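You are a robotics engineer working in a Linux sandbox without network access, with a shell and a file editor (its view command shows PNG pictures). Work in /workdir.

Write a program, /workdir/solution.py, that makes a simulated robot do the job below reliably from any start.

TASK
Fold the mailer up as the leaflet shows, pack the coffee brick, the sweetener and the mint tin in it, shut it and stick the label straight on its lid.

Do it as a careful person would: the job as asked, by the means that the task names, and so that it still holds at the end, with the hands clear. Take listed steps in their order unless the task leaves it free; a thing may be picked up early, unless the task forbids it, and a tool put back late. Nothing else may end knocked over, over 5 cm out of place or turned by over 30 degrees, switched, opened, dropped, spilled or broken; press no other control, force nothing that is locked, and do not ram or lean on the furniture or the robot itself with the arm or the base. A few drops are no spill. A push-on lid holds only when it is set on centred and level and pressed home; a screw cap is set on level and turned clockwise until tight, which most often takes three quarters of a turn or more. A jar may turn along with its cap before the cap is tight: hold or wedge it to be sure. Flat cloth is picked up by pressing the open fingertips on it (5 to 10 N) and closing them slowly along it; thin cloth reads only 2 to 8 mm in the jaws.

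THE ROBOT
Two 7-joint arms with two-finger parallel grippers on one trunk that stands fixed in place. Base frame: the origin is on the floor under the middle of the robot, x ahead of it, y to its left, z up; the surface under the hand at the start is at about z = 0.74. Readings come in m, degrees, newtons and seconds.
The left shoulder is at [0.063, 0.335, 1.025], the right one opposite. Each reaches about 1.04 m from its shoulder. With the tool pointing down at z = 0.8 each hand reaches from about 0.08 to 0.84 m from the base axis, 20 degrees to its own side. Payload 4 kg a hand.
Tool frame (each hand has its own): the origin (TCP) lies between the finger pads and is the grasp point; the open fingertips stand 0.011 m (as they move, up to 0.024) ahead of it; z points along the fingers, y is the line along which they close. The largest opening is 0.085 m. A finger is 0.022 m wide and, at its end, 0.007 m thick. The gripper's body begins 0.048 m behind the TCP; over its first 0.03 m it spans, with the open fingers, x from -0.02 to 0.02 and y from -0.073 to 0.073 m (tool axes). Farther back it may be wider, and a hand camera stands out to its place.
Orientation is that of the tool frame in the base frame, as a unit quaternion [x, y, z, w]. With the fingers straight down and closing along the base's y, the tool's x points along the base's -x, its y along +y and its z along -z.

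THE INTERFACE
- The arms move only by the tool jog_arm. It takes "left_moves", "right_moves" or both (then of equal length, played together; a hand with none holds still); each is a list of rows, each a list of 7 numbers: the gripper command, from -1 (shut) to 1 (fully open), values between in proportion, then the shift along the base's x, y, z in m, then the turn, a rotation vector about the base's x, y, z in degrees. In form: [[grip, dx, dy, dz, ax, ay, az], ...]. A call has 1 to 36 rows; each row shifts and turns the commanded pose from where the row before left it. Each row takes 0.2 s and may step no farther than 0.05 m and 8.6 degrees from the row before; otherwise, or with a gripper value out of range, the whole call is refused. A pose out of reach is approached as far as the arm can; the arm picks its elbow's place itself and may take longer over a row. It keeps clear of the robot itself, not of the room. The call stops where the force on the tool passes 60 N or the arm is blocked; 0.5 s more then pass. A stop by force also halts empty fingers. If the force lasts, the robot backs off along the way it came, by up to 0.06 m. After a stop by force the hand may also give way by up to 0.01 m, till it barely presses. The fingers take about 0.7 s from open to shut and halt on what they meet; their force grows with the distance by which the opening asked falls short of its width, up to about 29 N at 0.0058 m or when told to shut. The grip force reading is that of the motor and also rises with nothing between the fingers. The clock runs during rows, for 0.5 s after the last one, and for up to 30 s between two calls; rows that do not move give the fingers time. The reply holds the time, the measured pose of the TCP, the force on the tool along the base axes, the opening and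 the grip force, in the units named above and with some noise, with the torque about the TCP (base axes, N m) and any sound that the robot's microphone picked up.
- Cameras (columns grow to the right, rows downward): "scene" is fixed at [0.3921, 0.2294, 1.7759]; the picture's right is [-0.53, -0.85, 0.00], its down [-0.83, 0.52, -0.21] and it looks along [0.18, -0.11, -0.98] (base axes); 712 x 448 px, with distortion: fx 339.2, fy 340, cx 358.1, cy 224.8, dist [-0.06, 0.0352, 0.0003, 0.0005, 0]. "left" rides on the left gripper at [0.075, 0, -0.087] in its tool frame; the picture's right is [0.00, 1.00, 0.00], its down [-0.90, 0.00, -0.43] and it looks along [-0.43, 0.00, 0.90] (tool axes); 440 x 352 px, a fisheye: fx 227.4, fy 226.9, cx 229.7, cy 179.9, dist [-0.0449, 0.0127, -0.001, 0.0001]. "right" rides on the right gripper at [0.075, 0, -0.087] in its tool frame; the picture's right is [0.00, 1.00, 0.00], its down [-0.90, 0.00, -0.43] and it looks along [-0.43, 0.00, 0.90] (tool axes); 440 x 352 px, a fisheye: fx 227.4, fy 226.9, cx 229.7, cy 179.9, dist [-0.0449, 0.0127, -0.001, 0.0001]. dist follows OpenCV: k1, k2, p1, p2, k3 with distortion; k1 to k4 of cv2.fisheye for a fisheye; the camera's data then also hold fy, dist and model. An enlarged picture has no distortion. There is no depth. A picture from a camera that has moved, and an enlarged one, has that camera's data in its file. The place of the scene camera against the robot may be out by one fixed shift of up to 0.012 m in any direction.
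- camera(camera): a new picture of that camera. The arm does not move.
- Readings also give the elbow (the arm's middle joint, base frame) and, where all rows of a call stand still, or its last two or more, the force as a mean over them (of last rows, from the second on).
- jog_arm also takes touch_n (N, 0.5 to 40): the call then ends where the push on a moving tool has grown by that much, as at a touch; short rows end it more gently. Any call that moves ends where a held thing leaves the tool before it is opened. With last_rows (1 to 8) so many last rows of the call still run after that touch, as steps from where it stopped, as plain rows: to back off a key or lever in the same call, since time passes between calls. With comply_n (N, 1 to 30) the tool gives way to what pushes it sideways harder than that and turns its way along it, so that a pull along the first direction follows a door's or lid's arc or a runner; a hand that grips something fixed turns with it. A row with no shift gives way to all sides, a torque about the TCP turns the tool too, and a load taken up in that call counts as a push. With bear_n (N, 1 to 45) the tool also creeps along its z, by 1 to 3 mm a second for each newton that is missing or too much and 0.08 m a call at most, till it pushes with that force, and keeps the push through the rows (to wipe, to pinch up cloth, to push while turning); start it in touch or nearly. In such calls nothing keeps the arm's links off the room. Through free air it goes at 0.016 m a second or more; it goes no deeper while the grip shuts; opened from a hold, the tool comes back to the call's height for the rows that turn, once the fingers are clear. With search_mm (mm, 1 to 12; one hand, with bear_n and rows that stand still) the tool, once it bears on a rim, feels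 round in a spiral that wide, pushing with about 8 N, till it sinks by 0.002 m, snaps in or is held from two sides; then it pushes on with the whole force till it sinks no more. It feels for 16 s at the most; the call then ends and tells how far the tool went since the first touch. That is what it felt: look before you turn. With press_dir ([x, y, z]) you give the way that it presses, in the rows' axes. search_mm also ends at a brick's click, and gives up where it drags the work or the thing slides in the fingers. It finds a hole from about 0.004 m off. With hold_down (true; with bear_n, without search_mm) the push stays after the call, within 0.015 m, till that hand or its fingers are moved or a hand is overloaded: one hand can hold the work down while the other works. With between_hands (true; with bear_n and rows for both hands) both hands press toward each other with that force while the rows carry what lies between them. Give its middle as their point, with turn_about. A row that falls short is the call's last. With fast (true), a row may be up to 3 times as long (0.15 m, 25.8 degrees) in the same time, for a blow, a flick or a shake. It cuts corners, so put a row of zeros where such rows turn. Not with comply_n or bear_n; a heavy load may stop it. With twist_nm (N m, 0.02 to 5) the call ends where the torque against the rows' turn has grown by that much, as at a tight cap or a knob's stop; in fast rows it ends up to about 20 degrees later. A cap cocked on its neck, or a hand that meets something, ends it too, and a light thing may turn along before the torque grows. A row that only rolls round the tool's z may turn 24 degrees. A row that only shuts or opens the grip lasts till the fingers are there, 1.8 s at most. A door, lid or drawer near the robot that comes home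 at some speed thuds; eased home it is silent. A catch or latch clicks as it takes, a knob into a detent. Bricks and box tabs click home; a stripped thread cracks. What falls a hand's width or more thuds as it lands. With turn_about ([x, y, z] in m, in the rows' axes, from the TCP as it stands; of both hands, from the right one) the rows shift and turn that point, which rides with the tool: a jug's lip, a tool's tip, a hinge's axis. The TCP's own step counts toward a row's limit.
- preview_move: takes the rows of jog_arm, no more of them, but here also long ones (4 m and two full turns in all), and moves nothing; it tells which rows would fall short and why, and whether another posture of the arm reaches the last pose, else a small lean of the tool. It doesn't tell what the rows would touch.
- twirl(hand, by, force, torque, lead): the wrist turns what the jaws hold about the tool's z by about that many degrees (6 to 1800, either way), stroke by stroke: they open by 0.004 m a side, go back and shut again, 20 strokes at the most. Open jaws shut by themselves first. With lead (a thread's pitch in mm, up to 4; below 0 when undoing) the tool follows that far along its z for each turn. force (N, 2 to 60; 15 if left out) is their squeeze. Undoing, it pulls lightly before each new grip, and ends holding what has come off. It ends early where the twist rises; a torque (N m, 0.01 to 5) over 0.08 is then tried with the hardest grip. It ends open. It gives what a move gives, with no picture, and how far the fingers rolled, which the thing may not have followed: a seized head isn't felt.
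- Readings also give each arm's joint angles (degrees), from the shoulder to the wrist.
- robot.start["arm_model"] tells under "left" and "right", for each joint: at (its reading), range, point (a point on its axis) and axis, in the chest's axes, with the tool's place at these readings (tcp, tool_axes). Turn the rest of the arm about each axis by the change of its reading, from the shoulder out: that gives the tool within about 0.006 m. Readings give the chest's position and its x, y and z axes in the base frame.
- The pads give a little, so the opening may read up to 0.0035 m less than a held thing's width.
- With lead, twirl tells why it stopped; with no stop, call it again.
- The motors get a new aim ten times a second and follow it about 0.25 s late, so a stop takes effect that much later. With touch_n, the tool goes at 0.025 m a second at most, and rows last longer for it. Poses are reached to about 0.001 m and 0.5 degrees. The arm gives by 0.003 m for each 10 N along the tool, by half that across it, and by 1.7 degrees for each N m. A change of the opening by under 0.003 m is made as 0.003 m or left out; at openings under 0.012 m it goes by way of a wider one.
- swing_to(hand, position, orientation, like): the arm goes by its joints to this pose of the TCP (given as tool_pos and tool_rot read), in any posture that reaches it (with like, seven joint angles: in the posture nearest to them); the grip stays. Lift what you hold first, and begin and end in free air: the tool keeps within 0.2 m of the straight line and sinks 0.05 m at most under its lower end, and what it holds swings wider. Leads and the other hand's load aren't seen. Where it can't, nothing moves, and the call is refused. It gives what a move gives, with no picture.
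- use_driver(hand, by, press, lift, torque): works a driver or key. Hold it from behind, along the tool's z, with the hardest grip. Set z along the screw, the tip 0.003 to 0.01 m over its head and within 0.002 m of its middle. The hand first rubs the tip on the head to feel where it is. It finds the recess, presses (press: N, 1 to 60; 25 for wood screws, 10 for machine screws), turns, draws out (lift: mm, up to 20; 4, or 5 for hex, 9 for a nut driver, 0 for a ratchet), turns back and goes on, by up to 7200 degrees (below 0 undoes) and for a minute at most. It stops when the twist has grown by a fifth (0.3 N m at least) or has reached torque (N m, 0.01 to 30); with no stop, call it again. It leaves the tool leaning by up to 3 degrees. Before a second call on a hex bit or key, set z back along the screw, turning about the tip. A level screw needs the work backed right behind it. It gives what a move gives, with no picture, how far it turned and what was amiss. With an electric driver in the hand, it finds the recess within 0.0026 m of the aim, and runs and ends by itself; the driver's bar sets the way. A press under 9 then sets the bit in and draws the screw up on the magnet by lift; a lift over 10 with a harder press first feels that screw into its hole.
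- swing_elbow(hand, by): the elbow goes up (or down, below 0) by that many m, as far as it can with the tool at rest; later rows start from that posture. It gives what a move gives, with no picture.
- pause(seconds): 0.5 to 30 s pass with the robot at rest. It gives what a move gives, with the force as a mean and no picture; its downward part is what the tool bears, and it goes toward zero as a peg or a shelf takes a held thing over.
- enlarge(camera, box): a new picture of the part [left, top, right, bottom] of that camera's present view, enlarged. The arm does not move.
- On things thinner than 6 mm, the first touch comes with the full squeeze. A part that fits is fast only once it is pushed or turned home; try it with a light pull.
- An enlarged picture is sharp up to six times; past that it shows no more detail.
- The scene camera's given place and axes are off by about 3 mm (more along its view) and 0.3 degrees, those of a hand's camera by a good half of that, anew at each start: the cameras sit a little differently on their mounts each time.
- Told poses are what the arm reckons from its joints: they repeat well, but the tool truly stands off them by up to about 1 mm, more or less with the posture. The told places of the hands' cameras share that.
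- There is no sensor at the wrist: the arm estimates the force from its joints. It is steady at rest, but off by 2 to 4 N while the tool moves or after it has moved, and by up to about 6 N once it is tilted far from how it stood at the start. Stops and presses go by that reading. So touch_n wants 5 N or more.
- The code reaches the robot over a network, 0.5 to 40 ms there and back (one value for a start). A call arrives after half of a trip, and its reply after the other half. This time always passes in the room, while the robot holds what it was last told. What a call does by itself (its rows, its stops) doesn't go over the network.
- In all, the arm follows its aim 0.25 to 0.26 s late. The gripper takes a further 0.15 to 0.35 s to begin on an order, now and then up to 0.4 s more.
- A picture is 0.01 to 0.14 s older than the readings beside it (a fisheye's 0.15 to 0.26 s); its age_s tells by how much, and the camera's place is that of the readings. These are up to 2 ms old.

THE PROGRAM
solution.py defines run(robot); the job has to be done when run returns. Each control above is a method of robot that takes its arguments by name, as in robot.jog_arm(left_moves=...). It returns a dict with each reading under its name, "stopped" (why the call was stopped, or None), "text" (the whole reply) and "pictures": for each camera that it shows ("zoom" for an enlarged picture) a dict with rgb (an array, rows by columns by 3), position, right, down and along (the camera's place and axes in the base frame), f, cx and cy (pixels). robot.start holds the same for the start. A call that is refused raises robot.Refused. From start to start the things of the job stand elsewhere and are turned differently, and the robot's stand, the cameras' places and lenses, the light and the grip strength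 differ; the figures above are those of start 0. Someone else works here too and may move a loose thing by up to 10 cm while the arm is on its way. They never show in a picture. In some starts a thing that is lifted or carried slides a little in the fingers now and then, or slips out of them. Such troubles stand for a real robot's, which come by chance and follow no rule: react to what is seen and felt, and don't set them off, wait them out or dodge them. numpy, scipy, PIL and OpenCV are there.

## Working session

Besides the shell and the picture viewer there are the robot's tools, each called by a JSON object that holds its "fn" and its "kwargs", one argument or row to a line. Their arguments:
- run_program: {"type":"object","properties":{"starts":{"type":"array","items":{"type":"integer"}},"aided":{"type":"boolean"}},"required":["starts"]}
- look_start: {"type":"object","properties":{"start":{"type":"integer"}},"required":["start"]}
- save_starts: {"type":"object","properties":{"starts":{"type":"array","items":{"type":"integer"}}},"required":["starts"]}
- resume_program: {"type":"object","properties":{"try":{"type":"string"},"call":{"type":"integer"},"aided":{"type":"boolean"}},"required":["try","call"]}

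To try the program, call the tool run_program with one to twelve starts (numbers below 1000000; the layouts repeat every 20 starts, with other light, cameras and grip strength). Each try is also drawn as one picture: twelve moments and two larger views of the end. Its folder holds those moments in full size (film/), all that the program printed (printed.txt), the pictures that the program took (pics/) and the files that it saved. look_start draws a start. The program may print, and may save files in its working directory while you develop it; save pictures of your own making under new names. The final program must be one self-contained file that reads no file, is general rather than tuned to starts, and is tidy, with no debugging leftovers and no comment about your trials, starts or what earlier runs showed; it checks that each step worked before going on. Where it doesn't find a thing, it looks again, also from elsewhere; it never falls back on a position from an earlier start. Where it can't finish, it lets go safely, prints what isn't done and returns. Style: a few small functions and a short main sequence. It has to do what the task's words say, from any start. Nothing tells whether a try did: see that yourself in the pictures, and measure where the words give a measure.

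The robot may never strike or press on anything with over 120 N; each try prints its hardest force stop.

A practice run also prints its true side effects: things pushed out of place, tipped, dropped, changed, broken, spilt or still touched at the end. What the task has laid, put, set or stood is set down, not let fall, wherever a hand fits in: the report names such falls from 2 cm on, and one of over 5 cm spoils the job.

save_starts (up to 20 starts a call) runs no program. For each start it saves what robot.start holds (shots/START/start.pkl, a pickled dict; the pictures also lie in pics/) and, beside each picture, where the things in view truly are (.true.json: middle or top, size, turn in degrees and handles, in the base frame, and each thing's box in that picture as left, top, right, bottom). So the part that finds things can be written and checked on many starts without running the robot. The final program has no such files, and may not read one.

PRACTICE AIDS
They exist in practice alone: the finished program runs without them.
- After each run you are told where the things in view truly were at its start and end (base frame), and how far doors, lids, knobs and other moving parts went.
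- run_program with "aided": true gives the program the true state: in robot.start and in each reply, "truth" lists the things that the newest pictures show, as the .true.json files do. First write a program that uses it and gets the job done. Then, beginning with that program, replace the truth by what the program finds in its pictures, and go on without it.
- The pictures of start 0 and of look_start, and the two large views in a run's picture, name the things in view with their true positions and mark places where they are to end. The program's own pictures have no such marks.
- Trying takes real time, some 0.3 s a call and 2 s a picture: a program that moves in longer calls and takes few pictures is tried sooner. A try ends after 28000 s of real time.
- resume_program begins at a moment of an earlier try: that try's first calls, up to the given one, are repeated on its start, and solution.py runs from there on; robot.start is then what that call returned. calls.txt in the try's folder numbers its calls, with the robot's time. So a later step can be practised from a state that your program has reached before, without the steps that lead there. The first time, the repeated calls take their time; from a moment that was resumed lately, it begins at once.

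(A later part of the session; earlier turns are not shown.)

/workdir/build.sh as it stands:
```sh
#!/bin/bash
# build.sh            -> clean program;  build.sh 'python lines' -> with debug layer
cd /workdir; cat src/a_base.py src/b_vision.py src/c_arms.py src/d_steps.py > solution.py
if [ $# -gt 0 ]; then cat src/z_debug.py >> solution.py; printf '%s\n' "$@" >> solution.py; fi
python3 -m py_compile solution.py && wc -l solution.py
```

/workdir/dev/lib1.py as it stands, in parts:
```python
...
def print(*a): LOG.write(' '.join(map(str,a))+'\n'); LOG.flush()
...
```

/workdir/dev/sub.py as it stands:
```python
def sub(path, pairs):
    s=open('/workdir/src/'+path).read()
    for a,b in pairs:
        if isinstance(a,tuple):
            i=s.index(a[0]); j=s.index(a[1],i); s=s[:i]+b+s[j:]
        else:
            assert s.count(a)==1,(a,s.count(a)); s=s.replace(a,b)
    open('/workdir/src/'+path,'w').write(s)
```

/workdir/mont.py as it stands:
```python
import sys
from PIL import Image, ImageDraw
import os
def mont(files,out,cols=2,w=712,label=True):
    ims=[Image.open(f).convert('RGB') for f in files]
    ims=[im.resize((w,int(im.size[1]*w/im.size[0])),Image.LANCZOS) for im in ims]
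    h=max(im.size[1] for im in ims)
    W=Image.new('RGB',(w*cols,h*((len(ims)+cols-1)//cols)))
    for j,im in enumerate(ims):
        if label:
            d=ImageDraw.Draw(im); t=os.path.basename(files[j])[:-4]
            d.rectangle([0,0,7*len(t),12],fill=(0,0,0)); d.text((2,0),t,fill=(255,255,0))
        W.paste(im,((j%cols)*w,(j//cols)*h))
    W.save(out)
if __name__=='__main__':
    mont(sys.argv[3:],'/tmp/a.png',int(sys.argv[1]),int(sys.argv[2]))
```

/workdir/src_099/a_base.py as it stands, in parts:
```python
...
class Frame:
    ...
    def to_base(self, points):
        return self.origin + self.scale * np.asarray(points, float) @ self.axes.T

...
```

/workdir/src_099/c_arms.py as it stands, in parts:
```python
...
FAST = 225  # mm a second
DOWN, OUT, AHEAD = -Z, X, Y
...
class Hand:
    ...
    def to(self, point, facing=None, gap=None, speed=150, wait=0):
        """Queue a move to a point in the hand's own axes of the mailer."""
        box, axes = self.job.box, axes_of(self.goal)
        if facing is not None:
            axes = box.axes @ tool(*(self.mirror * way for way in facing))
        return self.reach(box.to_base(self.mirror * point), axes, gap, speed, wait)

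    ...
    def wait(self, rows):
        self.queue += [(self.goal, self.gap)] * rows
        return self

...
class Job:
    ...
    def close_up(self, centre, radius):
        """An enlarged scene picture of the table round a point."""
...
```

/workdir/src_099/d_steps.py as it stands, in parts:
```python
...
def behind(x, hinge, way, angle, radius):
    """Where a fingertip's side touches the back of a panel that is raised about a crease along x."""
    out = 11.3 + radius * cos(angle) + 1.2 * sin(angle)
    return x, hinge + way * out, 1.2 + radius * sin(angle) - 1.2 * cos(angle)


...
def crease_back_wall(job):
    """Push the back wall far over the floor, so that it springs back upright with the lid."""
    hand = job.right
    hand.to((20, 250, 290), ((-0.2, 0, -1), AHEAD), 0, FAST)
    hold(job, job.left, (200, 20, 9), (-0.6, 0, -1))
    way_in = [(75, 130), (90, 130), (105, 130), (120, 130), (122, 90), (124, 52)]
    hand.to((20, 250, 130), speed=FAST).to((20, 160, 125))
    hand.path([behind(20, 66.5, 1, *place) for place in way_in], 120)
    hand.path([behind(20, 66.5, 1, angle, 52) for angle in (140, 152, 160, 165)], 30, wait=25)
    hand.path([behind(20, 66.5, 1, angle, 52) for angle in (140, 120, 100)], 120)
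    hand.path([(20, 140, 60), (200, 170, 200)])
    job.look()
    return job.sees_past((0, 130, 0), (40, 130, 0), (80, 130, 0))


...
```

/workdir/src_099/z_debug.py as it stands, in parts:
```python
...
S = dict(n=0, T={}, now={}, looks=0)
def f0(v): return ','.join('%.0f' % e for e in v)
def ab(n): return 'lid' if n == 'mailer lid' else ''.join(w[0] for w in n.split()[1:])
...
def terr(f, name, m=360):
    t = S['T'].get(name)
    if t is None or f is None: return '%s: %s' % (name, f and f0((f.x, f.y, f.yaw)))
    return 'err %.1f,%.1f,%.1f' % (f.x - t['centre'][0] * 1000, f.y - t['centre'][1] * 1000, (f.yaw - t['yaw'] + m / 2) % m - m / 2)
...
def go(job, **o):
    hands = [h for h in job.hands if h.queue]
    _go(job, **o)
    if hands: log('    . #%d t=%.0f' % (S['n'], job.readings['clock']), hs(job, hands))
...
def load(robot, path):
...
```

{"fn": "resume_program", "kwargs": {
  "try": "104_start132",
  "call": 72,
  "aided": true
}}

```text
start 132: the program ran to its end; ended at 158 s after 36 calls; force stops 0; side effects: parcel left inner is still touched; picture: runs/105_start132/film.png
truly, at the start (base frame, m): mailer middle [0.539, 0.102, 0.741], turned -83.0 degrees; coffee brick middle [0.475, 0.422, 0.751], turned 156.0 degrees; mailer inside top [0.543, 0.102, 0.743], turned -83.0 degrees; sweetener middle [0.728, 0.353, 0.75], turned -139.0 degrees; mint tin middle [0.823, 0.344, 0.75], turned -29.0 degrees; label middle [0.71, -0.226, 0.815], turned -93.0 degrees; mailer right front ear middle [0.455, -0.039, 0.741], turned to -0.0 degrees (shut 90.0, open 0.0); mailer left inner wall middle [0.513, 0.313, 0.741], turned to 0.0 degrees (shut 90.0, open 0.0); mailer left wall top middle [0.518, 0.276, 0.741], turned to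 0.0 degrees (shut 90.0, open 0.0); mailer front wall middle [0.439, 0.09, 0.741], turned to 0.0 degrees (shut 90.0, open 0.0); mailer left outer wall middle [0.522, 0.239, 0.741], turned to 0.0 degrees (shut 90.0, open 0.0); mailer right outer wall middle [0.555, -0.035, 0.741], turned to 0.0 degrees (shut 90.0, open 0.0); mailer right wall top middle [0.56, -0.073, 0.741], turned to 0.0 degrees (shut 90.0, open 0.0); mailer right inner wall middle [0.564, -0.11, 0.741], turned to 0.0 degrees (shut 90.0, open 0.0); mailer left front ear middle [0.424, 0.219, 0.741], turned to -0.0 degrees (shut 90.0, open 0.0); mailer left back ear middle [0.622, 0.243, 0.741], turned to 0.0 degrees (shut 90.0, open 0.0)
truly, at the end (base frame, m): mailer middle [0.406, 0.03, 0.745], turned -90.0 degrees; coffee brick middle [0.475, 0.422, 0.751], turned 156.0 degrees; mailer inside top [0.41, 0.03, 0.746], turned -90.0 degrees; sweetener middle [0.728, 0.353, 0.75], turned -139.0 degrees; mint tin middle [0.823, 0.344, 0.75], turned -29.0 degrees; label middle [0.71, -0.226, 0.815], turned -93.0 degrees; mailer left inner wall middle [0.406, 0.243, 0.741], turned to 2.7 degrees (shut 90.0, open 0.0); mailer left wall top middle [0.406, 0.205, 0.742], turned to 2.6 degrees (shut 90.0, open 0.0); mailer left outer wall middle [0.406, 0.168, 0.745], turned to -7.0 degrees (shut 90.0, open 0.0); mailer left back ear middle [0.493, 0.154, 0.78], turned to -35.3 degrees (shut 90.0, open 0.0); mailer right lid wing middle [0.519, -0.091, 0.863], turned to 0.1 degrees (shut 90.0, open 0.0); mailer left front ear middle [0.323, 0.155, 0.781], turned to -29.0 degrees (shut 90.0, open 0.0); mailer left lid wing middle [0.518, 0.144, 0.871], turned to 0.3 degrees (shut 90.0, open 0.0); mailer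 tuck flap middle [0.587, 0.025, 0.92], turned to -52.9 degrees (shut 90.0, open 0.0); mailer right back ear middle [0.494, -0.095, 0.772], turned to -35.3 degrees (shut 90.0, open 0.0); mailer back wall middle [0.477, 0.029, 0.779], turned to 83.9 degrees (shut 90.0, open 0.0)
truly, parts that move: mailer right front ear turns from 90 (shut) to 0 (open) degrees: -0 at the start, -29.1 to 0.1 on the way, -29.1 at the end; mailer left inner wall turns from 90 (shut) to 0 (open) degrees: 0 at the start, 0 to 3 on the way, 2.7 at the end; mailer left wall top turns from 90 (shut) to 0 (open) degrees: 0 at the start, -0.7 to 2.6 on the way, 2.6 at the end; mailer front wall turns from 90 (shut) to 0 (open) degrees: 0 at the start, 0 to 102.1 on the way, 87.7 at the end; mailer left outer wall turns from 90 (shut) to 0 (open) degrees: 0 at the start, -7 to 0.1 on the way, -7 at the end; mailer right outer wall turns from 90 (shut) to 0 (open) degrees: 0 at the start, 0 to 0.2 on the way, 0.1 at the end; mailer right wall top turns from 90 (shut) to 0 (open) degrees: 0 at the start, 0 to 0 on the way, 0 at the end; mailer right inner wall turns from 90 (shut) to 0 (open) degrees: 0 at the start, 0 to 0 on the way, 0 at the end
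start bw=57 lid=1 tf=18 fw=88 err -2.7,1.6,-0.7 F -0,0,-1
down bw=57 lid=1 tf=18 err -2.7,1.6,-0.7 F -1,1,0
in bw=67 lid=2 tf=30 err -2.7,1.6,-0.7 F 0,2,7
(75, 130) bw=76 lid=9 tf=15 err -2.7,1.6,-0.7 F 2,4,21
(90, 130) bw=86 lid=10 tf=4 err -2.7,1.6,-0.7 F 3,2,17
(105, 130) bw=105 lid=5 tf=-29 err -2.7,1.6,-0.7 F 3,-1,11
(120, 130) bw=123 lid=-4 tf=-45 fw=88 err -2.7,1.6,-0.7 F 0,2,5
(122, 90) bw=125 lid=-0 tf=-99 fw=88 err -2.7,1.6,-0.7 F 0,-1,5
(124, 52) bw=136 lid=-15 tf=-117 fw=88 err -13.7,1.6,-2.7 F 6,-14,24
140 bw=141 lid=-19 tf=-117 fw=88 err -13.7,1.6,-2.7 F 6,-7,29
152 bw=145 lid=-22 tf=-118 fw=88 err -13.7,1.6,-2.7 F 6,-3,35
160 bw=149 lid=-26 tf=-119 fw=88 err -13.7,1.6,-2.7 F 9,-2,39
165 bw=151 lid=-28 tf=-120 fw=88 err -13.7,1.6,-2.7 F 9,-0,41
140 bw=157 lid=-38 tf=-113 fw=88 err -14.7,1.6,-3.7 F 2,-5,8
120 bw=151 lid=-37 tf=-108 fw=88 err -14.7,1.6,-3.7 F -0,-3,8
100 bw=151 lid=-45 tf=-101 err -14.7,1.6,-3.7 F -0,-2,10
back bw=148 lid=-74 tf=-66 err -14.7,1.6,-3.7 F -2,0,6
out bw=84 tf=-53 err -12.7,5.6,-2.7 F -1,0,0
```

```bash
cd /workdir && python3 - <<'E'
exec(open('dev/sub.py').read())
sub('d_steps.py',[
("""    way_in = [(75, 130), (90, 130), (105, 130), (120, 130), (122, 90), (124, 52)]
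    hand.to((20, 250, 130), speed=FAST).to((20, 160, 125))
""","""    # High on the lid at first, so that the flap's edge passes under the gripper's flange.
    way_in = [(75, 155), (90, 157), (105, 150), (120, 130), (122, 90), (124, 52)]
    hand.to((20, 250, 130), speed=FAST).to((20, 205, 130)).to((20, 155, 142))
"""),])
E
cat > /tmp/t.py <<'E'
def run(robot):
    job = load(robot, ST); hand = job.right; S['k'] = 6
    def show(tag):
        job.go(); S['now'] = {}
        job.close_up(job.box.to_base((0, 60, 0)), 260)
        t = S['now']; print(tag, ' '.join('%s=%.0f' % (ab(n), t[n]['now']) for n in ('mailer back wall', 'mailer lid', 'mailer tuck flap') if n in t), terr(job.box, 'mailer'), 'F', f0(hand.force))
    hand.to((20, 250, 290), ((-0.2, 0, -1), AHEAD), 0, FAST); show('start')
    hand.to((20, 250, 130), speed=FAST).to((20, 205, 130)).to((20, 155, 142)); show('in')
    for place in [(75, 155), (90, 157), (105, 150), (120, 130), (122, 90), (124, 52)]:
        hand.to(behind(20, 66.5, 1, *place), speed=120); show(place)
    for angle in (140, 152, 160, 165): hand.to(behind(20, 66.5, 1, angle, 52), speed=30)
    hand.wait(22); show(165)
    for angle in (140, 120, 100): hand.to(behind(20, 66.5, 1, angle, 52), speed=120)
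    hand.to((20, 140, 60)); hand.to((200, 170, 200)); show('out')
E
./build.sh "ST='/workdir/runs/104_start132/state06.pkl'" "$(cat /tmp/t.py)"
```

```text
1692 solution.py
```

{"fn": "resume_program", "kwargs": {
  "try": "104_start132",
  "call": 72,
  "aided": true
}}

```text
start 132: the program ran to its end; ended at 155 s after 20 calls; force stops 0; side effects: parcel left inner is still touched; picture: runs/106_start132/film.png
truly, at the start (base frame, m): mailer middle [0.539, 0.102, 0.741], turned -83.0 degrees; coffee brick middle [0.475, 0.422, 0.751], turned 156.0 degrees; mailer inside top [0.543, 0.102, 0.743], turned -83.0 degrees; sweetener middle [0.728, 0.353, 0.75], turned -139.0 degrees; mint tin middle [0.823, 0.344, 0.75], turned -29.0 degrees; label middle [0.71, -0.226, 0.815], turned -93.0 degrees; mailer right front ear middle [0.455, -0.039, 0.741], turned to -0.0 degrees (shut 90.0, open 0.0); mailer left inner wall middle [0.513, 0.313, 0.741], turned to 0.0 degrees (shut 90.0, open 0.0); mailer left wall top middle [0.518, 0.276, 0.741], turned to 0.0 degrees (shut 90.0, open 0.0); mailer front wall middle [0.439, 0.09, 0.741], turned to 0.0 degrees (shut 90.0, open 0.0); mailer left outer wall middle [0.522, 0.239, 0.741], turned to 0.0 degrees (shut 90.0, open 0.0); mailer right outer wall middle [0.555, -0.035, 0.741], turned to 0.0 degrees (shut 90.0, open 0.0); mailer right wall top middle [0.56, -0.073, 0.741], turned to 0.0 degrees (shut 90.0, open 0.0); mailer right inner wall middle [0.564, -0.11, 0.741], turned to 0.0 degrees (shut 90.0, open 0.0); mailer left front ear middle [0.424, 0.219, 0.741], turned to -0.0 degrees (shut 90.0, open 0.0); mailer left back ear middle [0.622, 0.243, 0.741], turned to 0.0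 degrees (shut 90.0, open 0.0)
truly, at the end (base frame, m): mailer middle [0.406, 0.029, 0.745], turned -90.0 degrees; coffee brick middle [0.475, 0.422, 0.751], turned 156.0 degrees; mailer inside top [0.41, 0.029, 0.747], turned -90.0 degrees; sweetener middle [0.728, 0.353, 0.75], turned -139.0 degrees; mint tin middle [0.823, 0.344, 0.75], turned -29.0 degrees; label middle [0.71, -0.226, 0.815], turned -93.0 degrees; mailer left inner wall middle [0.406, 0.242, 0.741], turned to 3.1 degrees (shut 90.0, open 0.0); mailer left wall top middle [0.406, 0.205, 0.742], turned to 2.6 degrees (shut 90.0, open 0.0); mailer left outer wall middle [0.406, 0.167, 0.745], turned to -7.6 degrees (shut 90.0, open 0.0); mailer left back ear middle [0.494, 0.153, 0.781], turned to -36.5 degrees (shut 90.0, open 0.0); mailer right lid wing middle [0.516, -0.092, 0.865], turned to 0.1 degrees (shut 90.0, open 0.0); mailer left front ear middle [0.324, 0.154, 0.782], turned to -29.0 degrees (shut 90.0, open 0.0); mailer left lid wing middle [0.515, 0.143, 0.873], turned to 0.3 degrees (shut 90.0, open 0.0); mailer tuck flap middle [0.582, 0.024, 0.924], turned to -54.1 degrees (shut 90.0, open 0.0); mailer right back ear middle [0.495, -0.095, 0.772], turned to -36.5 degrees (shut 90.0, open 0.0); mailer back wall middle [0.476, 0.028, 0.78], turned to 84.3 degrees (shut 90.0, open 0.0)
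truly, parts that move: mailer right front ear turns from 90 (shut) to 0 (open) degrees: -0 at the start, -0 to -0 on the way, -0 at the end; mailer left inner wall turns from 90 (shut) to 0 (open) degrees: 0 at the start, 0 to 3.1 on the way, 3.1 at the end; mailer left wall top turns from 90 (shut) to 0 (open) degrees: 0 at the start, -0.6 to 2.6 on the way, 2.6 at the end; mailer front wall turns from 90 (shut) to 0 (open) degrees: 0 at the start, 0 to 87.8 on the way, 87.6 at the end; mailer left outer wall turns from 90 (shut) to 0 (open) degrees: 0 at the start, -7.6 to 0 on the way, -7.6 at the end; mailer right outer wall turns from 90 (shut) to 0 (open) degrees: 0 at the start, 0 to 0 on the way, 0 at the end; mailer right wall top turns from 90 (shut) to 0 (open) degrees: 0 at the start, 0 to 0 on the way, 0 at the end; mailer right inner wall turns from 90 (shut) to 0 (open) degrees: 0 at the start, 0 to 0 on the way, 0 at the end
start bw=57 lid=1 tf=18 err -2.7,1.6,-0.7 F -1,1,0
in bw=69 lid=1 tf=25 err -2.7,1.6,-0.7 F 0,1,2
(75, 155) bw=79 lid=2 tf=21 err -2.7,1.6,-0.7 F -2,1,1
(90, 157) bw=90 lid=2 tf=10 err -2.7,1.6,-0.7 F -1,1,0
(105, 150) bw=105 lid=2 tf=-14 err -2.7,1.6,-0.7 F 0,3,1
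(120, 130) bw=122 lid=-2 tf=-48 err -2.7,1.6,-0.7 F -1,2,4
(122, 90) bw=125 lid=-0 tf=-100 err -2.7,1.6,-0.7 F 1,-2,8
(124, 52) bw=136 lid=-15 tf=-117 err -14.7,1.6,-2.7 F 5,-13,24
165 bw=162 lid=-40 tf=-118 err -14.7,1.6,-3.7 F 7,-4,26
out bw=84 tf=-54 err -12.7,6.6,-2.7 F -1,-0,1
```

```bash
cd /workdir && ls runs/106_start132/film runs/106_start132/pics | tr '\n' ' '; python3 mont.py 3 560 $(ls runs/106_start132/pics/*zoom*.png | head -6)  2>&1 | tail -1; cat mont.py | tail -3
```

```text
runs/106_start132/film: 00_135s.png 01_135s.png 02_142s.png 03_142s.png 04_142s.png 05_142s.png 06_152s.png 07_152s.png 08_152s.png 09_152s.png 10_155s.png 11_155s.png  runs/106_start132/pics: 092_right.json 092_right.png 094_zoom.json 094_zoom.png 096_zoom.json 096_zoom.png 098_zoom.json 098_zoom.png 100_zoom.json 100_zoom.png 103_zoom.json 103_zoom.png 105_zoom.json 105_zoom.png 107_zoom.json 107_zoom.png 109_zoom.json 109_zoom.png 112_zoom.json 112_zoom.png 114_zoom.json 114_zoom.png     W.save(out)
if __name__=='__main__':
    mont(sys.argv[3:],'/tmp/a.png',int(sys.argv[1]),int(sys.argv[2]))
```

View /workdir/runs/106_start132/film.png

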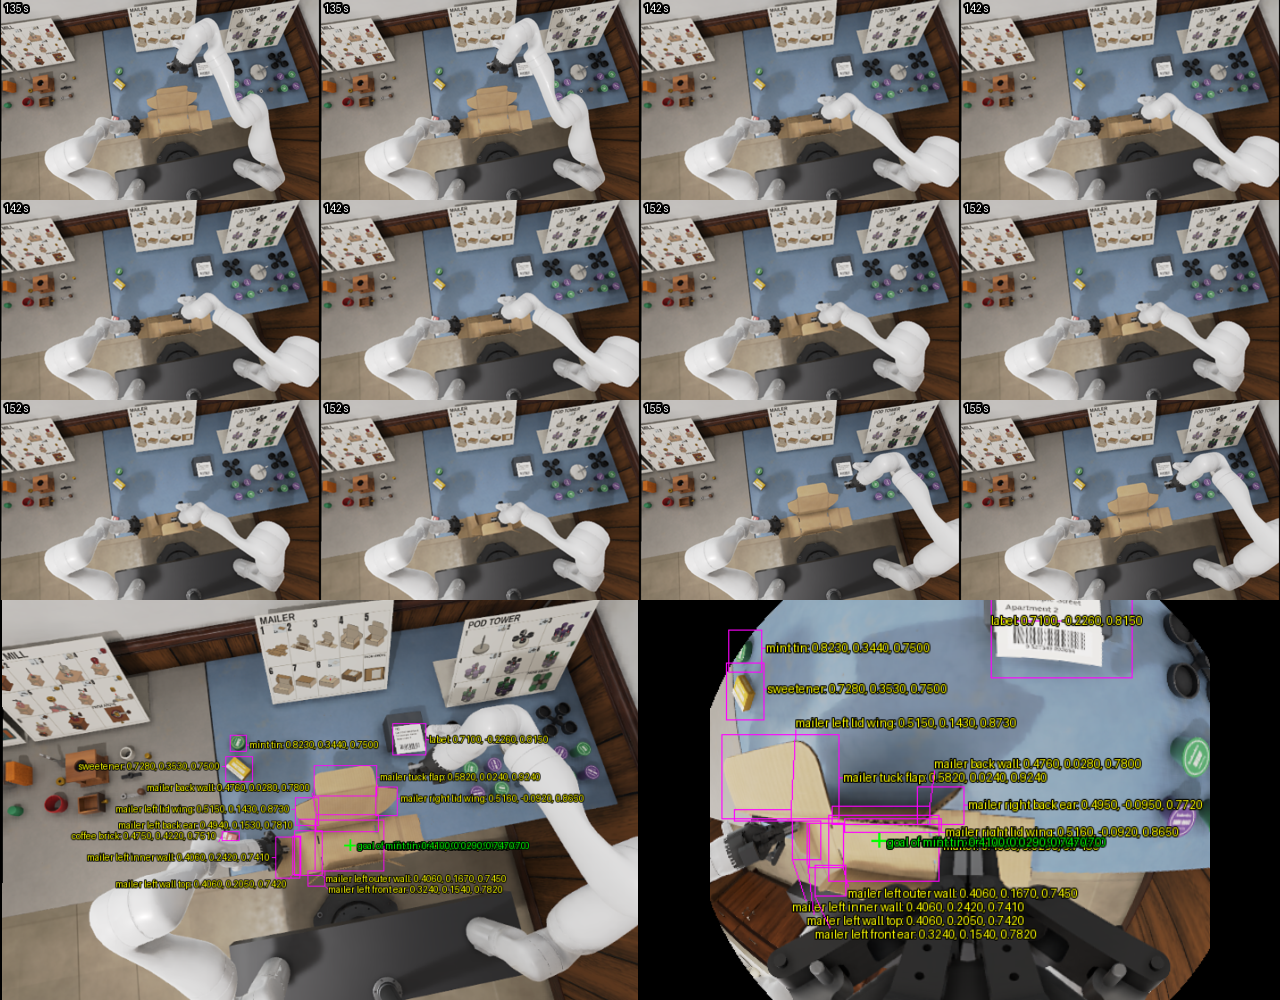

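```bash
cd /workdir && for f in $(grep -l "bw=" runs/0[7-9]*/log.txt); do awk '/^==/{s=$3} /look/&&s=="raise_lid"{a=$0} /look/&&s=="crease_back_wall"{b=$0} END{if(a~/bw=/){n=split(a" | "b,w," "); o=""; for(i=1;i<=n;i++) if(w[i]~/^(bw|lid|tf)=|\|/) o=o" "w[i]; print o}}' $f; done | sort | uniq -c | sort -k2 | head -40
python3 - <<'E'
exec(open('dev/sub.py').read())
sub('d_steps.py',[
("""    # High on the lid at first, so that the flap's edge passes under the gripper's flange.
    way_in = [(75, 155), (90, 157), (105, 150), (120, 130), (122, 90), (124, 52)]
    hand.to((20, 250, 130), speed=FAST).to((20, 205, 130)).to((20, 155, 142))
""","""    way_in = [(75, 130), (90, 130), (105, 130), (120, 130), (122, 90), (124, 52)]
    # Low enough for the flap's edge to meet the gripper's body above its step, where it cannot catch.
    hand.to((20, 250, 98), speed=FAST).to((20, 205, 98)).to((20, 160, 118))
"""),])
s=open('/tmp/t.py').read()
s=s.replace("hand.to((20, 250, 130), speed=FAST).to((20, 205, 130)).to((20, 155, 142)); show('in')","hand.to((20, 250, 98), speed=FAST).to((20, 205, 98)); show('a'); hand.to((20, 160, 118)); show('in')").replace("(75, 155), (90, 157), (105, 150)","(75, 130), (90, 130), (105, 130)")
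open('/tmp/t.py','w').write(s)
E
./build.sh "ST='/workdir/runs/104_start132/state06.pkl'" "$(cat /tmp/t.py)"
```

```text
      1  bw=57 tf=16 | bw=86 tf=21
      1  bw=57 tf=16 | bw=88 tf=21
      1  bw=57 tf=17 | bw=86
      1  bw=57 tf=17 | bw=87
      1  bw=57 tf=17 | bw=87 tf=22
      2  bw=57 tf=18 | bw=86
      1  bw=57 tf=18 | bw=87
      1  bw=57 tf=18 | bw=87 tf=22
      1  bw=57 tf=18 | bw=88
      1  bw=57 tf=24 | bw=86
      1  bw=58 tf=16 | bw=86
      3  bw=58 tf=16 | bw=87
      1  bw=58 tf=16 | bw=87 tf=20
      1  bw=58 tf=16 | bw=87 tf=21
      1  bw=58 tf=16 | bw=88
      3  bw=58 tf=17 | bw=86
      1  bw=58 tf=17 | bw=86 tf=21
      1  bw=58 tf=17 | bw=86 tf=22
      4  bw=58 tf=17 | bw=87
      2  bw=58 tf=17 | bw=88
      1  bw=58 tf=17 | bw=90
      2  bw=58 tf=18 | bw=86
      1  bw=58 tf=18 | bw=88
      2  bw=58 tf=18 | bw=90
      1  bw=58 tf=20 | bw=86
1692 solution.py
```

{"fn": "resume_program", "kwargs": {
  "try": "104_start132",
  "call": 72,
  "aided": true
}}

```text
start 132: the program ran to its end; ended at 157 s after 22 calls; force stops 0; side effects: parcel left inner is still touched; picture: runs/107_start132/film.png
truly, at the start (base frame, m): mailer middle [0.539, 0.102, 0.741], turned -83.0 degrees; coffee brick middle [0.475, 0.422, 0.751], turned 156.0 degrees; mailer inside top [0.543, 0.102, 0.743], turned -83.0 degrees; sweetener middle [0.728, 0.353, 0.75], turned -139.0 degrees; mint tin middle [0.823, 0.344, 0.75], turned -29.0 degrees; label middle [0.71, -0.226, 0.815], turned -93.0 degrees; mailer right front ear middle [0.455, -0.039, 0.741], turned to -0.0 degrees (shut 90.0, open 0.0); mailer left inner wall middle [0.513, 0.313, 0.741], turned to 0.0 degrees (shut 90.0, open 0.0); mailer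 left wall top middle [0.518, 0.276, 0.741], turned to 0.0 degrees (shut 90.0, open 0.0); mailer front wall middle [0.439, 0.09, 0.741], turned to 0.0 degrees (shut 90.0, open 0.0); mailer left outer wall middle [0.522, 0.239, 0.741], turned to 0.0 degrees (shut 90.0, open 0.0); mailer right outer wall middle [0.555, -0.035, 0.741], turned to 0.0 degrees (shut 90.0, open 0.0); mailer right wall top middle [0.56, -0.073, 0.741], turned to 0.0 degrees (shut 90.0, open 0.0); mailer right inner wall middle [0.564, -0.11, 0.741], turned to 0.0 degrees (shut 90.0, open 0.0); mailer left front ear middle [0.424, 0.219, 0.741], turned to -0.0 degrees (shut 90.0, open 0.0); mailer left back ear middle [0.622, 0.243, 0.741], turned to 0.0 degrees (shut 90.0, open 0.0)
truly, at the end (base frame, m): mailer middle [0.397, 0.034, 0.742], turned -92.0 degrees; coffee brick middle [0.475, 0.422, 0.751], turned 156.0 degrees; mailer inside top [0.401, 0.034, 0.743], turned -92.0 degrees; sweetener middle [0.728, 0.353, 0.75], turned -139.0 degrees; mint tin middle [0.823, 0.344, 0.75], turned -29.0 degrees; label middle [0.71, -0.226, 0.815], turned -93.0 degrees; mailer left inner wall middle [0.405, 0.247, 0.741], turned to 0.7 degrees (shut 90.0, open 0.0); mailer left wall top middle [0.403, 0.21, 0.741], turned to -0.6 degrees (shut 90.0, open 0.0); mailer left outer wall middle [0.402, 0.172, 0.742], turned to -0.0 degrees (shut 90.0, open 0.0); mailer left back ear middle [0.48, 0.16, 0.774], turned to -20.3 degrees (shut 90.0, open 0.0); mailer left front ear middle [0.318, 0.163, 0.773], turned to -29.0 degrees (shut 90.0, open 0.0); mailer right lid wing middle [0.466, -0.086, 0.876], turned to 0.1 degrees (shut 90.0, open 0.0); mailer left lid wing middle [0.474, 0.15, 0.876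], turned to 0.3 degrees (shut 90.0, open 0.0); mailer back wall middle [0.465, 0.032, 0.776], turned to 87.4 degrees (shut 90.0, open 0.0); mailer right back ear middle [0.471, -0.097, 0.774], turned to -20.3 degrees (shut 90.0, open 0.0); mailer tuck flap middle [0.462, 0.032, 0.969], turned to 22.1 degrees (shut 90.0, open 0.0)
truly, parts that move: mailer right front ear turns from 90 (shut) to 0 (open) degrees: -0 at the start, -0 to -0 on the way, -0 at the end; mailer left inner wall turns from 90 (shut) to 0 (open) degrees: 0 at the start, 0 to 0.7 on the way, 0.7 at the end; mailer left wall top turns from 90 (shut) to 0 (open) degrees: 0 at the start, -0.6 to 0 on the way, -0.6 at the end; mailer front wall turns from 90 (shut) to 0 (open) degrees: 0 at the start, 0 to 87.8 on the way, 85.7 at the end; mailer left outer wall turns from 90 (shut) to 0 (open) degrees: 0 at the start, 0 to 0 on the way, -0 at the end; mailer right outer wall turns from 90 (shut) to 0 (open) degrees: 0 at the start, 0 to 0 on the way, 0 at the end; mailer right wall top turns from 90 (shut) to 0 (open) degrees: 0 at the start, 0 to 0 on the way, 0 at the end; mailer right inner wall turns from 90 (shut) to 0 (open) degrees: 0 at the start, 0 to 0 on the way, 0 at the end
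start bw=57 lid=1 tf=18 err -2.7,1.6,-0.7 F -1,0,-0
a bw=66 lid=1 tf=20 err -2.7,1.6,-0.7 F 0,0,0
in bw=78 lid=2 tf=20 err -2.7,1.6,-0.7 F -2,1,2
(75, 130) bw=89 lid=3 tf=20 err -2.7,1.6,-0.7 F -1,1,1
(90, 130) bw=96 lid=3 tf=21 err -2.7,1.6,-0.7 F 0,3,0
(105, 130) bw=105 lid=4 tf=22 err -2.7,1.6,-0.7 F -0,2,-1
(120, 130) bw=120 lid=4 tf=22 err -2.7,1.6,-0.7 F -0,1,0
(122, 90) bw=124 lid=4 err -2.7,1.6,-0.7 F -2,1,1
(124, 52) bw=131 lid=1 err -5.7,1.6,-0.7 F 0,3,4
165 bw=154 lid=-2 err -4.7,1.6,-0.7 F 6,8,22
out bw=87 tf=22 err -3.7,1.6,-0.7 F -1,0,0
```

```bash
cd /workdir && ./build.sh "RESUME='/workdir/runs/104_start125/state%02d.pkl'; FIRST=6; LAST=6" && sed -i 's/hand.to((20, 250, 98), speed=FAST).to((20, 205, 98)).to((20, 160, 118))/hand.to((20, 250, 130), speed=FAST).to((20, 160, 125))/' solution.py
```

```text
1678 solution.py
```

{"fn": "resume_program", "kwargs": {
  "try": "104_start125",
  "call": 74,
  "aided": true
}}

```text
start 125: the program ran to its end; ended at 152 s after 6 calls; force stops 0; side effects: parcel left inner is still touched; picture: runs/108_start125/film.png
truly, at the start (base frame, m): mailer middle [0.403, 0.038, 0.741], turned -93.0 degrees; coffee brick middle [0.56, 0.287, 0.751], turned -100.0 degrees; mailer inside top [0.407, 0.038, 0.743], turned -93.0 degrees; sweetener middle [0.299, 0.313, 0.75], turned 70.0 degrees; mint tin middle [0.685, 0.244, 0.75], turned 115.0 degrees; label middle [0.489, -0.303, 0.815], turned -69.0 degrees; mailer right back ear middle [0.496, -0.096, 0.741], turned to 0.0 degrees (shut 90.0, open 0.0); label feeder middle [0.522, -0.291, 0.777], turned -69.0 degrees; mailer right lid wing middle [0.599, -0.089, 0.741], turned to 0.0 degrees (shut 90.0, open 0.0); mailer right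 wall top middle [0.395, -0.137, 0.741], turned to 0.0 degrees (shut 90.0, open 0.0); mailer right outer wall middle [0.396, -0.1, 0.741], turned to 0.0 degrees (shut 90.0, open 0.0); mailer right inner wall middle [0.393, -0.175, 0.741], turned to 0.0 degrees (shut 90.0, open 0.0); mailer left inner wall middle [0.413, 0.251, 0.741], turned to 0.0 degrees (shut 90.0, open 0.0); mailer back wall middle [0.504, 0.033, 0.741], turned to -0.0 degrees (shut 90.0, open 0.0); mailer lid middle [0.603, 0.029, 0.741], turned to 0.0 degrees (shut 90.0, open 0.0); mailer left wall top middle [0.412, 0.214, 0.741], turned to 0.0 degrees (shut 90.0, open 0.0)
truly, at the end (base frame, m): mailer middle [0.38, 0.031, 0.742], turned -92.0 degrees; coffee brick middle [0.56, 0.287, 0.751], turned -100.0 degrees; sweetener middle [0.299, 0.313, 0.75], turned 70.0 degrees; mint tin middle [0.685, 0.244, 0.75], turned 115.0 degrees; label middle [0.489, -0.303, 0.815], turned -69.0 degrees; mailer left inner wall middle [0.386, 0.244, 0.741], turned to 0.8 degrees (shut 90.0, open 0.0); mailer left wall top middle [0.385, 0.207, 0.741], turned to -0.7 degrees (shut 90.0, open 0.0); mailer left outer wall middle [0.384, 0.169, 0.742], turned to -0.0 degrees (shut 90.0, open 0.0); mailer left back ear middle [0.46, 0.157, 0.775], turned to -19.6 degrees (shut 90.0, open 0.0); mailer left front ear middle [0.297, 0.16, 0.772], turned to -28.5 degrees (shut 90.0, open 0.0); mailer left lid wing middle [0.433, 0.148, 0.875], turned to 0.1 degrees (shut 90.0, open 0.0); mailer right lid wing middle [0.426, -0.088, 0.875], turned to 0.1 degrees (shut 90.0, open 0.0); label feeder middle [0.522, -0.291, 0.777], turned -69.0 degrees; mailer back wall middle [0.446, 0.029, 0.776], turned to 91.1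 degrees (shut 90.0, open 0.0); mailer right back ear middle [0.452, -0.099, 0.775], turned to -19.6 degrees (shut 90.0, open 0.0); mailer front wall middle [0.308, 0.033, 0.775], turned to 80.2 degrees (shut 90.0, open 0.0)
truly, parts that move: mailer right back ear turns from 90 (shut) to 0 (open) degrees: 0 at the start, -26.2 to 0.1 on the way, -19.6 at the end; mailer right lid wing turns from 90 (shut) to 0 (open) degrees: 0 at the start, 0 to 0.1 on the way, 0.1 at the end; mailer right wall top turns from 90 (shut) to 0 (open) degrees: 0 at the start, 0 to 0 on the way, -0 at the end; mailer right outer wall turns from 90 (shut) to 0 (open) degrees: 0 at the start, 0 to 0.3 on the way, 0.1 at the end; mailer right inner wall turns from 90 (shut) to 0 (open) degrees: 0 at the start, 0 to 0 on the way, 0 at the end; mailer left inner wall turns from 90 (shut) to 0 (open) degrees: 0 at the start, 0 to 3 on the way, 0.8 at the end; mailer back wall turns from 90 (shut) to 0 (open) degrees: -0 at the start, -0.1 to 148.4 on the way, 91.1 at the end; mailer lid turns from 90 (shut) to 0 (open) degrees: 0 at the start, -0.1 to 7.5 on the way, 7.5 at the end
```

```bash
cd /workdir && ./build.sh "RESUME='/workdir/runs/104_start125/state%02d.pkl'; FIRST=6; LAST=7"
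```

```text
1678 solution.py
```

{"fn": "resume_program", "kwargs": {
  "try": "104_start125",
  "call": 74,
  "aided": true
}}

```text
start 125: the program ran to its end; ended at 166 s after 13 calls; force stops 0; side effects: none; picture: runs/109_start125/film.png
truly, at the start (base frame, m): mailer middle [0.403, 0.038, 0.741], turned -93.0 degrees; coffee brick middle [0.56, 0.287, 0.751], turned -100.0 degrees; mailer inside top [0.407, 0.038, 0.743], turned -93.0 degrees; sweetener middle [0.299, 0.313, 0.75], turned 70.0 degrees; mint tin middle [0.685, 0.244, 0.75], turned 115.0 degrees; label middle [0.489, -0.303, 0.815], turned -69.0 degrees; mailer right back ear middle [0.496, -0.096, 0.741], turned to 0.0 degrees (shut 90.0, open 0.0); label feeder middle [0.522, -0.291, 0.777], turned -69.0 degrees; mailer right lid wing middle [0.599, -0.089, 0.741], turned to 0.0 degrees (shut 90.0, open 0.0); mailer right wall top middle [0.395, -0.137, 0.741], turned to 0.0 degrees (shut 90.0, open 0.0); mailer right outer wall middle [0.396, -0.1, 0.741], turned to 0.0 degrees (shut 90.0, open 0.0); mailer right inner wall middle [0.393, -0.175, 0.741], turned to 0.0 degrees (shut 90.0, open 0.0); mailer left inner wall middle [0.413, 0.251, 0.741], turned to 0.0 degrees (shut 90.0, open 0.0); mailer back wall middle [0.504, 0.033, 0.741], turned to -0.0 degrees (shut 90.0, open 0.0); mailer lid middle [0.603, 0.029, 0.741], turned to 0.0 degrees (shut 90.0, open 0.0); mailer left wall top middle [0.412, 0.214, 0.741], turned to 0.0 degrees (shut 90.0, open 0.0)
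truly, at the end (base frame, m): mailer middle [0.471, 0.1, 0.741], turned -90.0 degrees; coffee brick middle [0.567, 0.3, 0.751], turned -95.0 degrees; mailer inside top [0.475, 0.1, 0.743], turned -90.0 degrees; sweetener middle [0.299, 0.313, 0.75], turned 70.0 degrees; mint tin middle [0.685, 0.244, 0.75], turned 115.0 degrees; label middle [0.489, -0.303, 0.815], turned -69.0 degrees; mailer front wall middle [0.404, 0.1, 0.776], turned to 88.0 degrees (shut 90.0, open 0.0); mailer left front ear middle [0.389, 0.227, 0.774], turned to -28.6 degrees (shut 90.0, open 0.0); mailer lid middle [0.559, 0.101, 0.874], turned to 0.0 degrees (shut 90.0, open 0.0); mailer left lid wing middle [0.558, 0.219, 0.875], turned to 0.3 degrees (shut 90.0, open 0.0); mailer tuck flap middle [0.562, 0.101, 0.968], turned to 22.0 degrees (shut 90.0, open 0.0); mailer back wall middle [0.543, 0.101, 0.776], turned to 81.1 degrees (shut 90.0, open 0.0); mailer left outer wall middle [0.471, 0.238, 0.742], turned to 0.1 degrees (shut 90.0, open 0.0); mailer left back ear middle [0.553, 0.229, 0.773], turned to -20.8 degrees (shut 90.0, open 0.0); mailer right front ear middle [0.39, -0.026, 0.774], turned to -28.6 degrees (shut 90.0, open 0.0); mailer left wall top middle [0.471, 0.276, 0.742], turned to -0.7 degrees (shut 90.0, open 0.0)
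truly, parts that move: mailer right back ear turns from 90 (shut) to 0 (open) degrees: 0 at the start, -23.2 to 0 on the way, -20.9 at the end; mailer right lid wing turns from 90 (shut) to 0 (open) degrees: 0 at the start, 0 to 0.1 on the way, 0.1 at the end; mailer right wall top turns from 90 (shut) to 0 (open) degrees: 0 at the start, 0 to 0 on the way, 0 at the end; mailer right outer wall turns from 90 (shut) to 0 (open) degrees: 0 at the start, 0 to 0 on the way, 0 at the end; mailer right inner wall turns from 90 (shut) to 0 (open) degrees: 0 at the start, 0 to 0 on the way, 0 at the end; mailer left inner wall turns from 90 (shut) to 0 (open) degrees: 0 at the start, 0 to 0.8 on the way, 0.7 at the end; mailer back wall turns from 90 (shut) to 0 (open) degrees: -0 at the start, -0 to 147.6 on the way, 81.1 at the end; mailer lid turns from 90 (shut) to 0 (open) degrees: 0 at the start, 0 to 1 on the way, 0 at the end
```

```bash
cd /workdir && for r in 108 109; do grep -E "look|==|FAIL|END" runs/${r}_start125/log.txt | cut -c1-170; done
```

```text
== 6 crease_back_wall  #74 t=136
  look1 #80 t=152 380,31,-92 err -0.5,0.0,-0.2 q=1.03 bw=91 lbe=-20 lfe=-28 rbe=-20
END t=152
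== 6 crease_back_wall  #74 t=136
  look1 #80 t=152 378,31,-93 err -0.0,0.3,-0.6 q=1.03 bw=88 lbe=-21 lfe=-29 rbe=-21
== 7 place_for_side right #80 t=152
  look2 #85 t=158 379,31,-92 err 0.6,0.2,-0.4 q=1.00 bw=88 fw=84 lbe=-21 lfe=-29 rfe=-29 tf=22
END t=166
```

```bash
cd /workdir && cat build.sh && ./build.sh && wc solution.py && grep -n "open(\|pickle\|debug\|RESUME" solution.py | head; cat sm.sh
```

```text
#!/bin/bash
# build.sh            -> clean program;  build.sh 'python lines' -> with debug layer
cd /workdir; cat src/a_base.py src/b_vision.py src/c_arms.py src/d_steps.py > solution.py
if [ $# -gt 0 ]; then cat src/z_debug.py >> solution.py; printf '%s\n' "$@" >> solution.py; fi
python3 -m py_compile solution.py && wc -l solution.py
1561 solution.py
 1561  8640 67775 solution.py
#!/bin/bash
for d in runs/$1_start*; do echo "#### $d"; awk '/^==/{s=$2" "$3" "$4} /FAILED|BLOCKED|UNFIN|END|Trace|Error|SHORT|limit|blocked/{print s" :: "$0}' $d/log.txt | cut -c1-170; done
```

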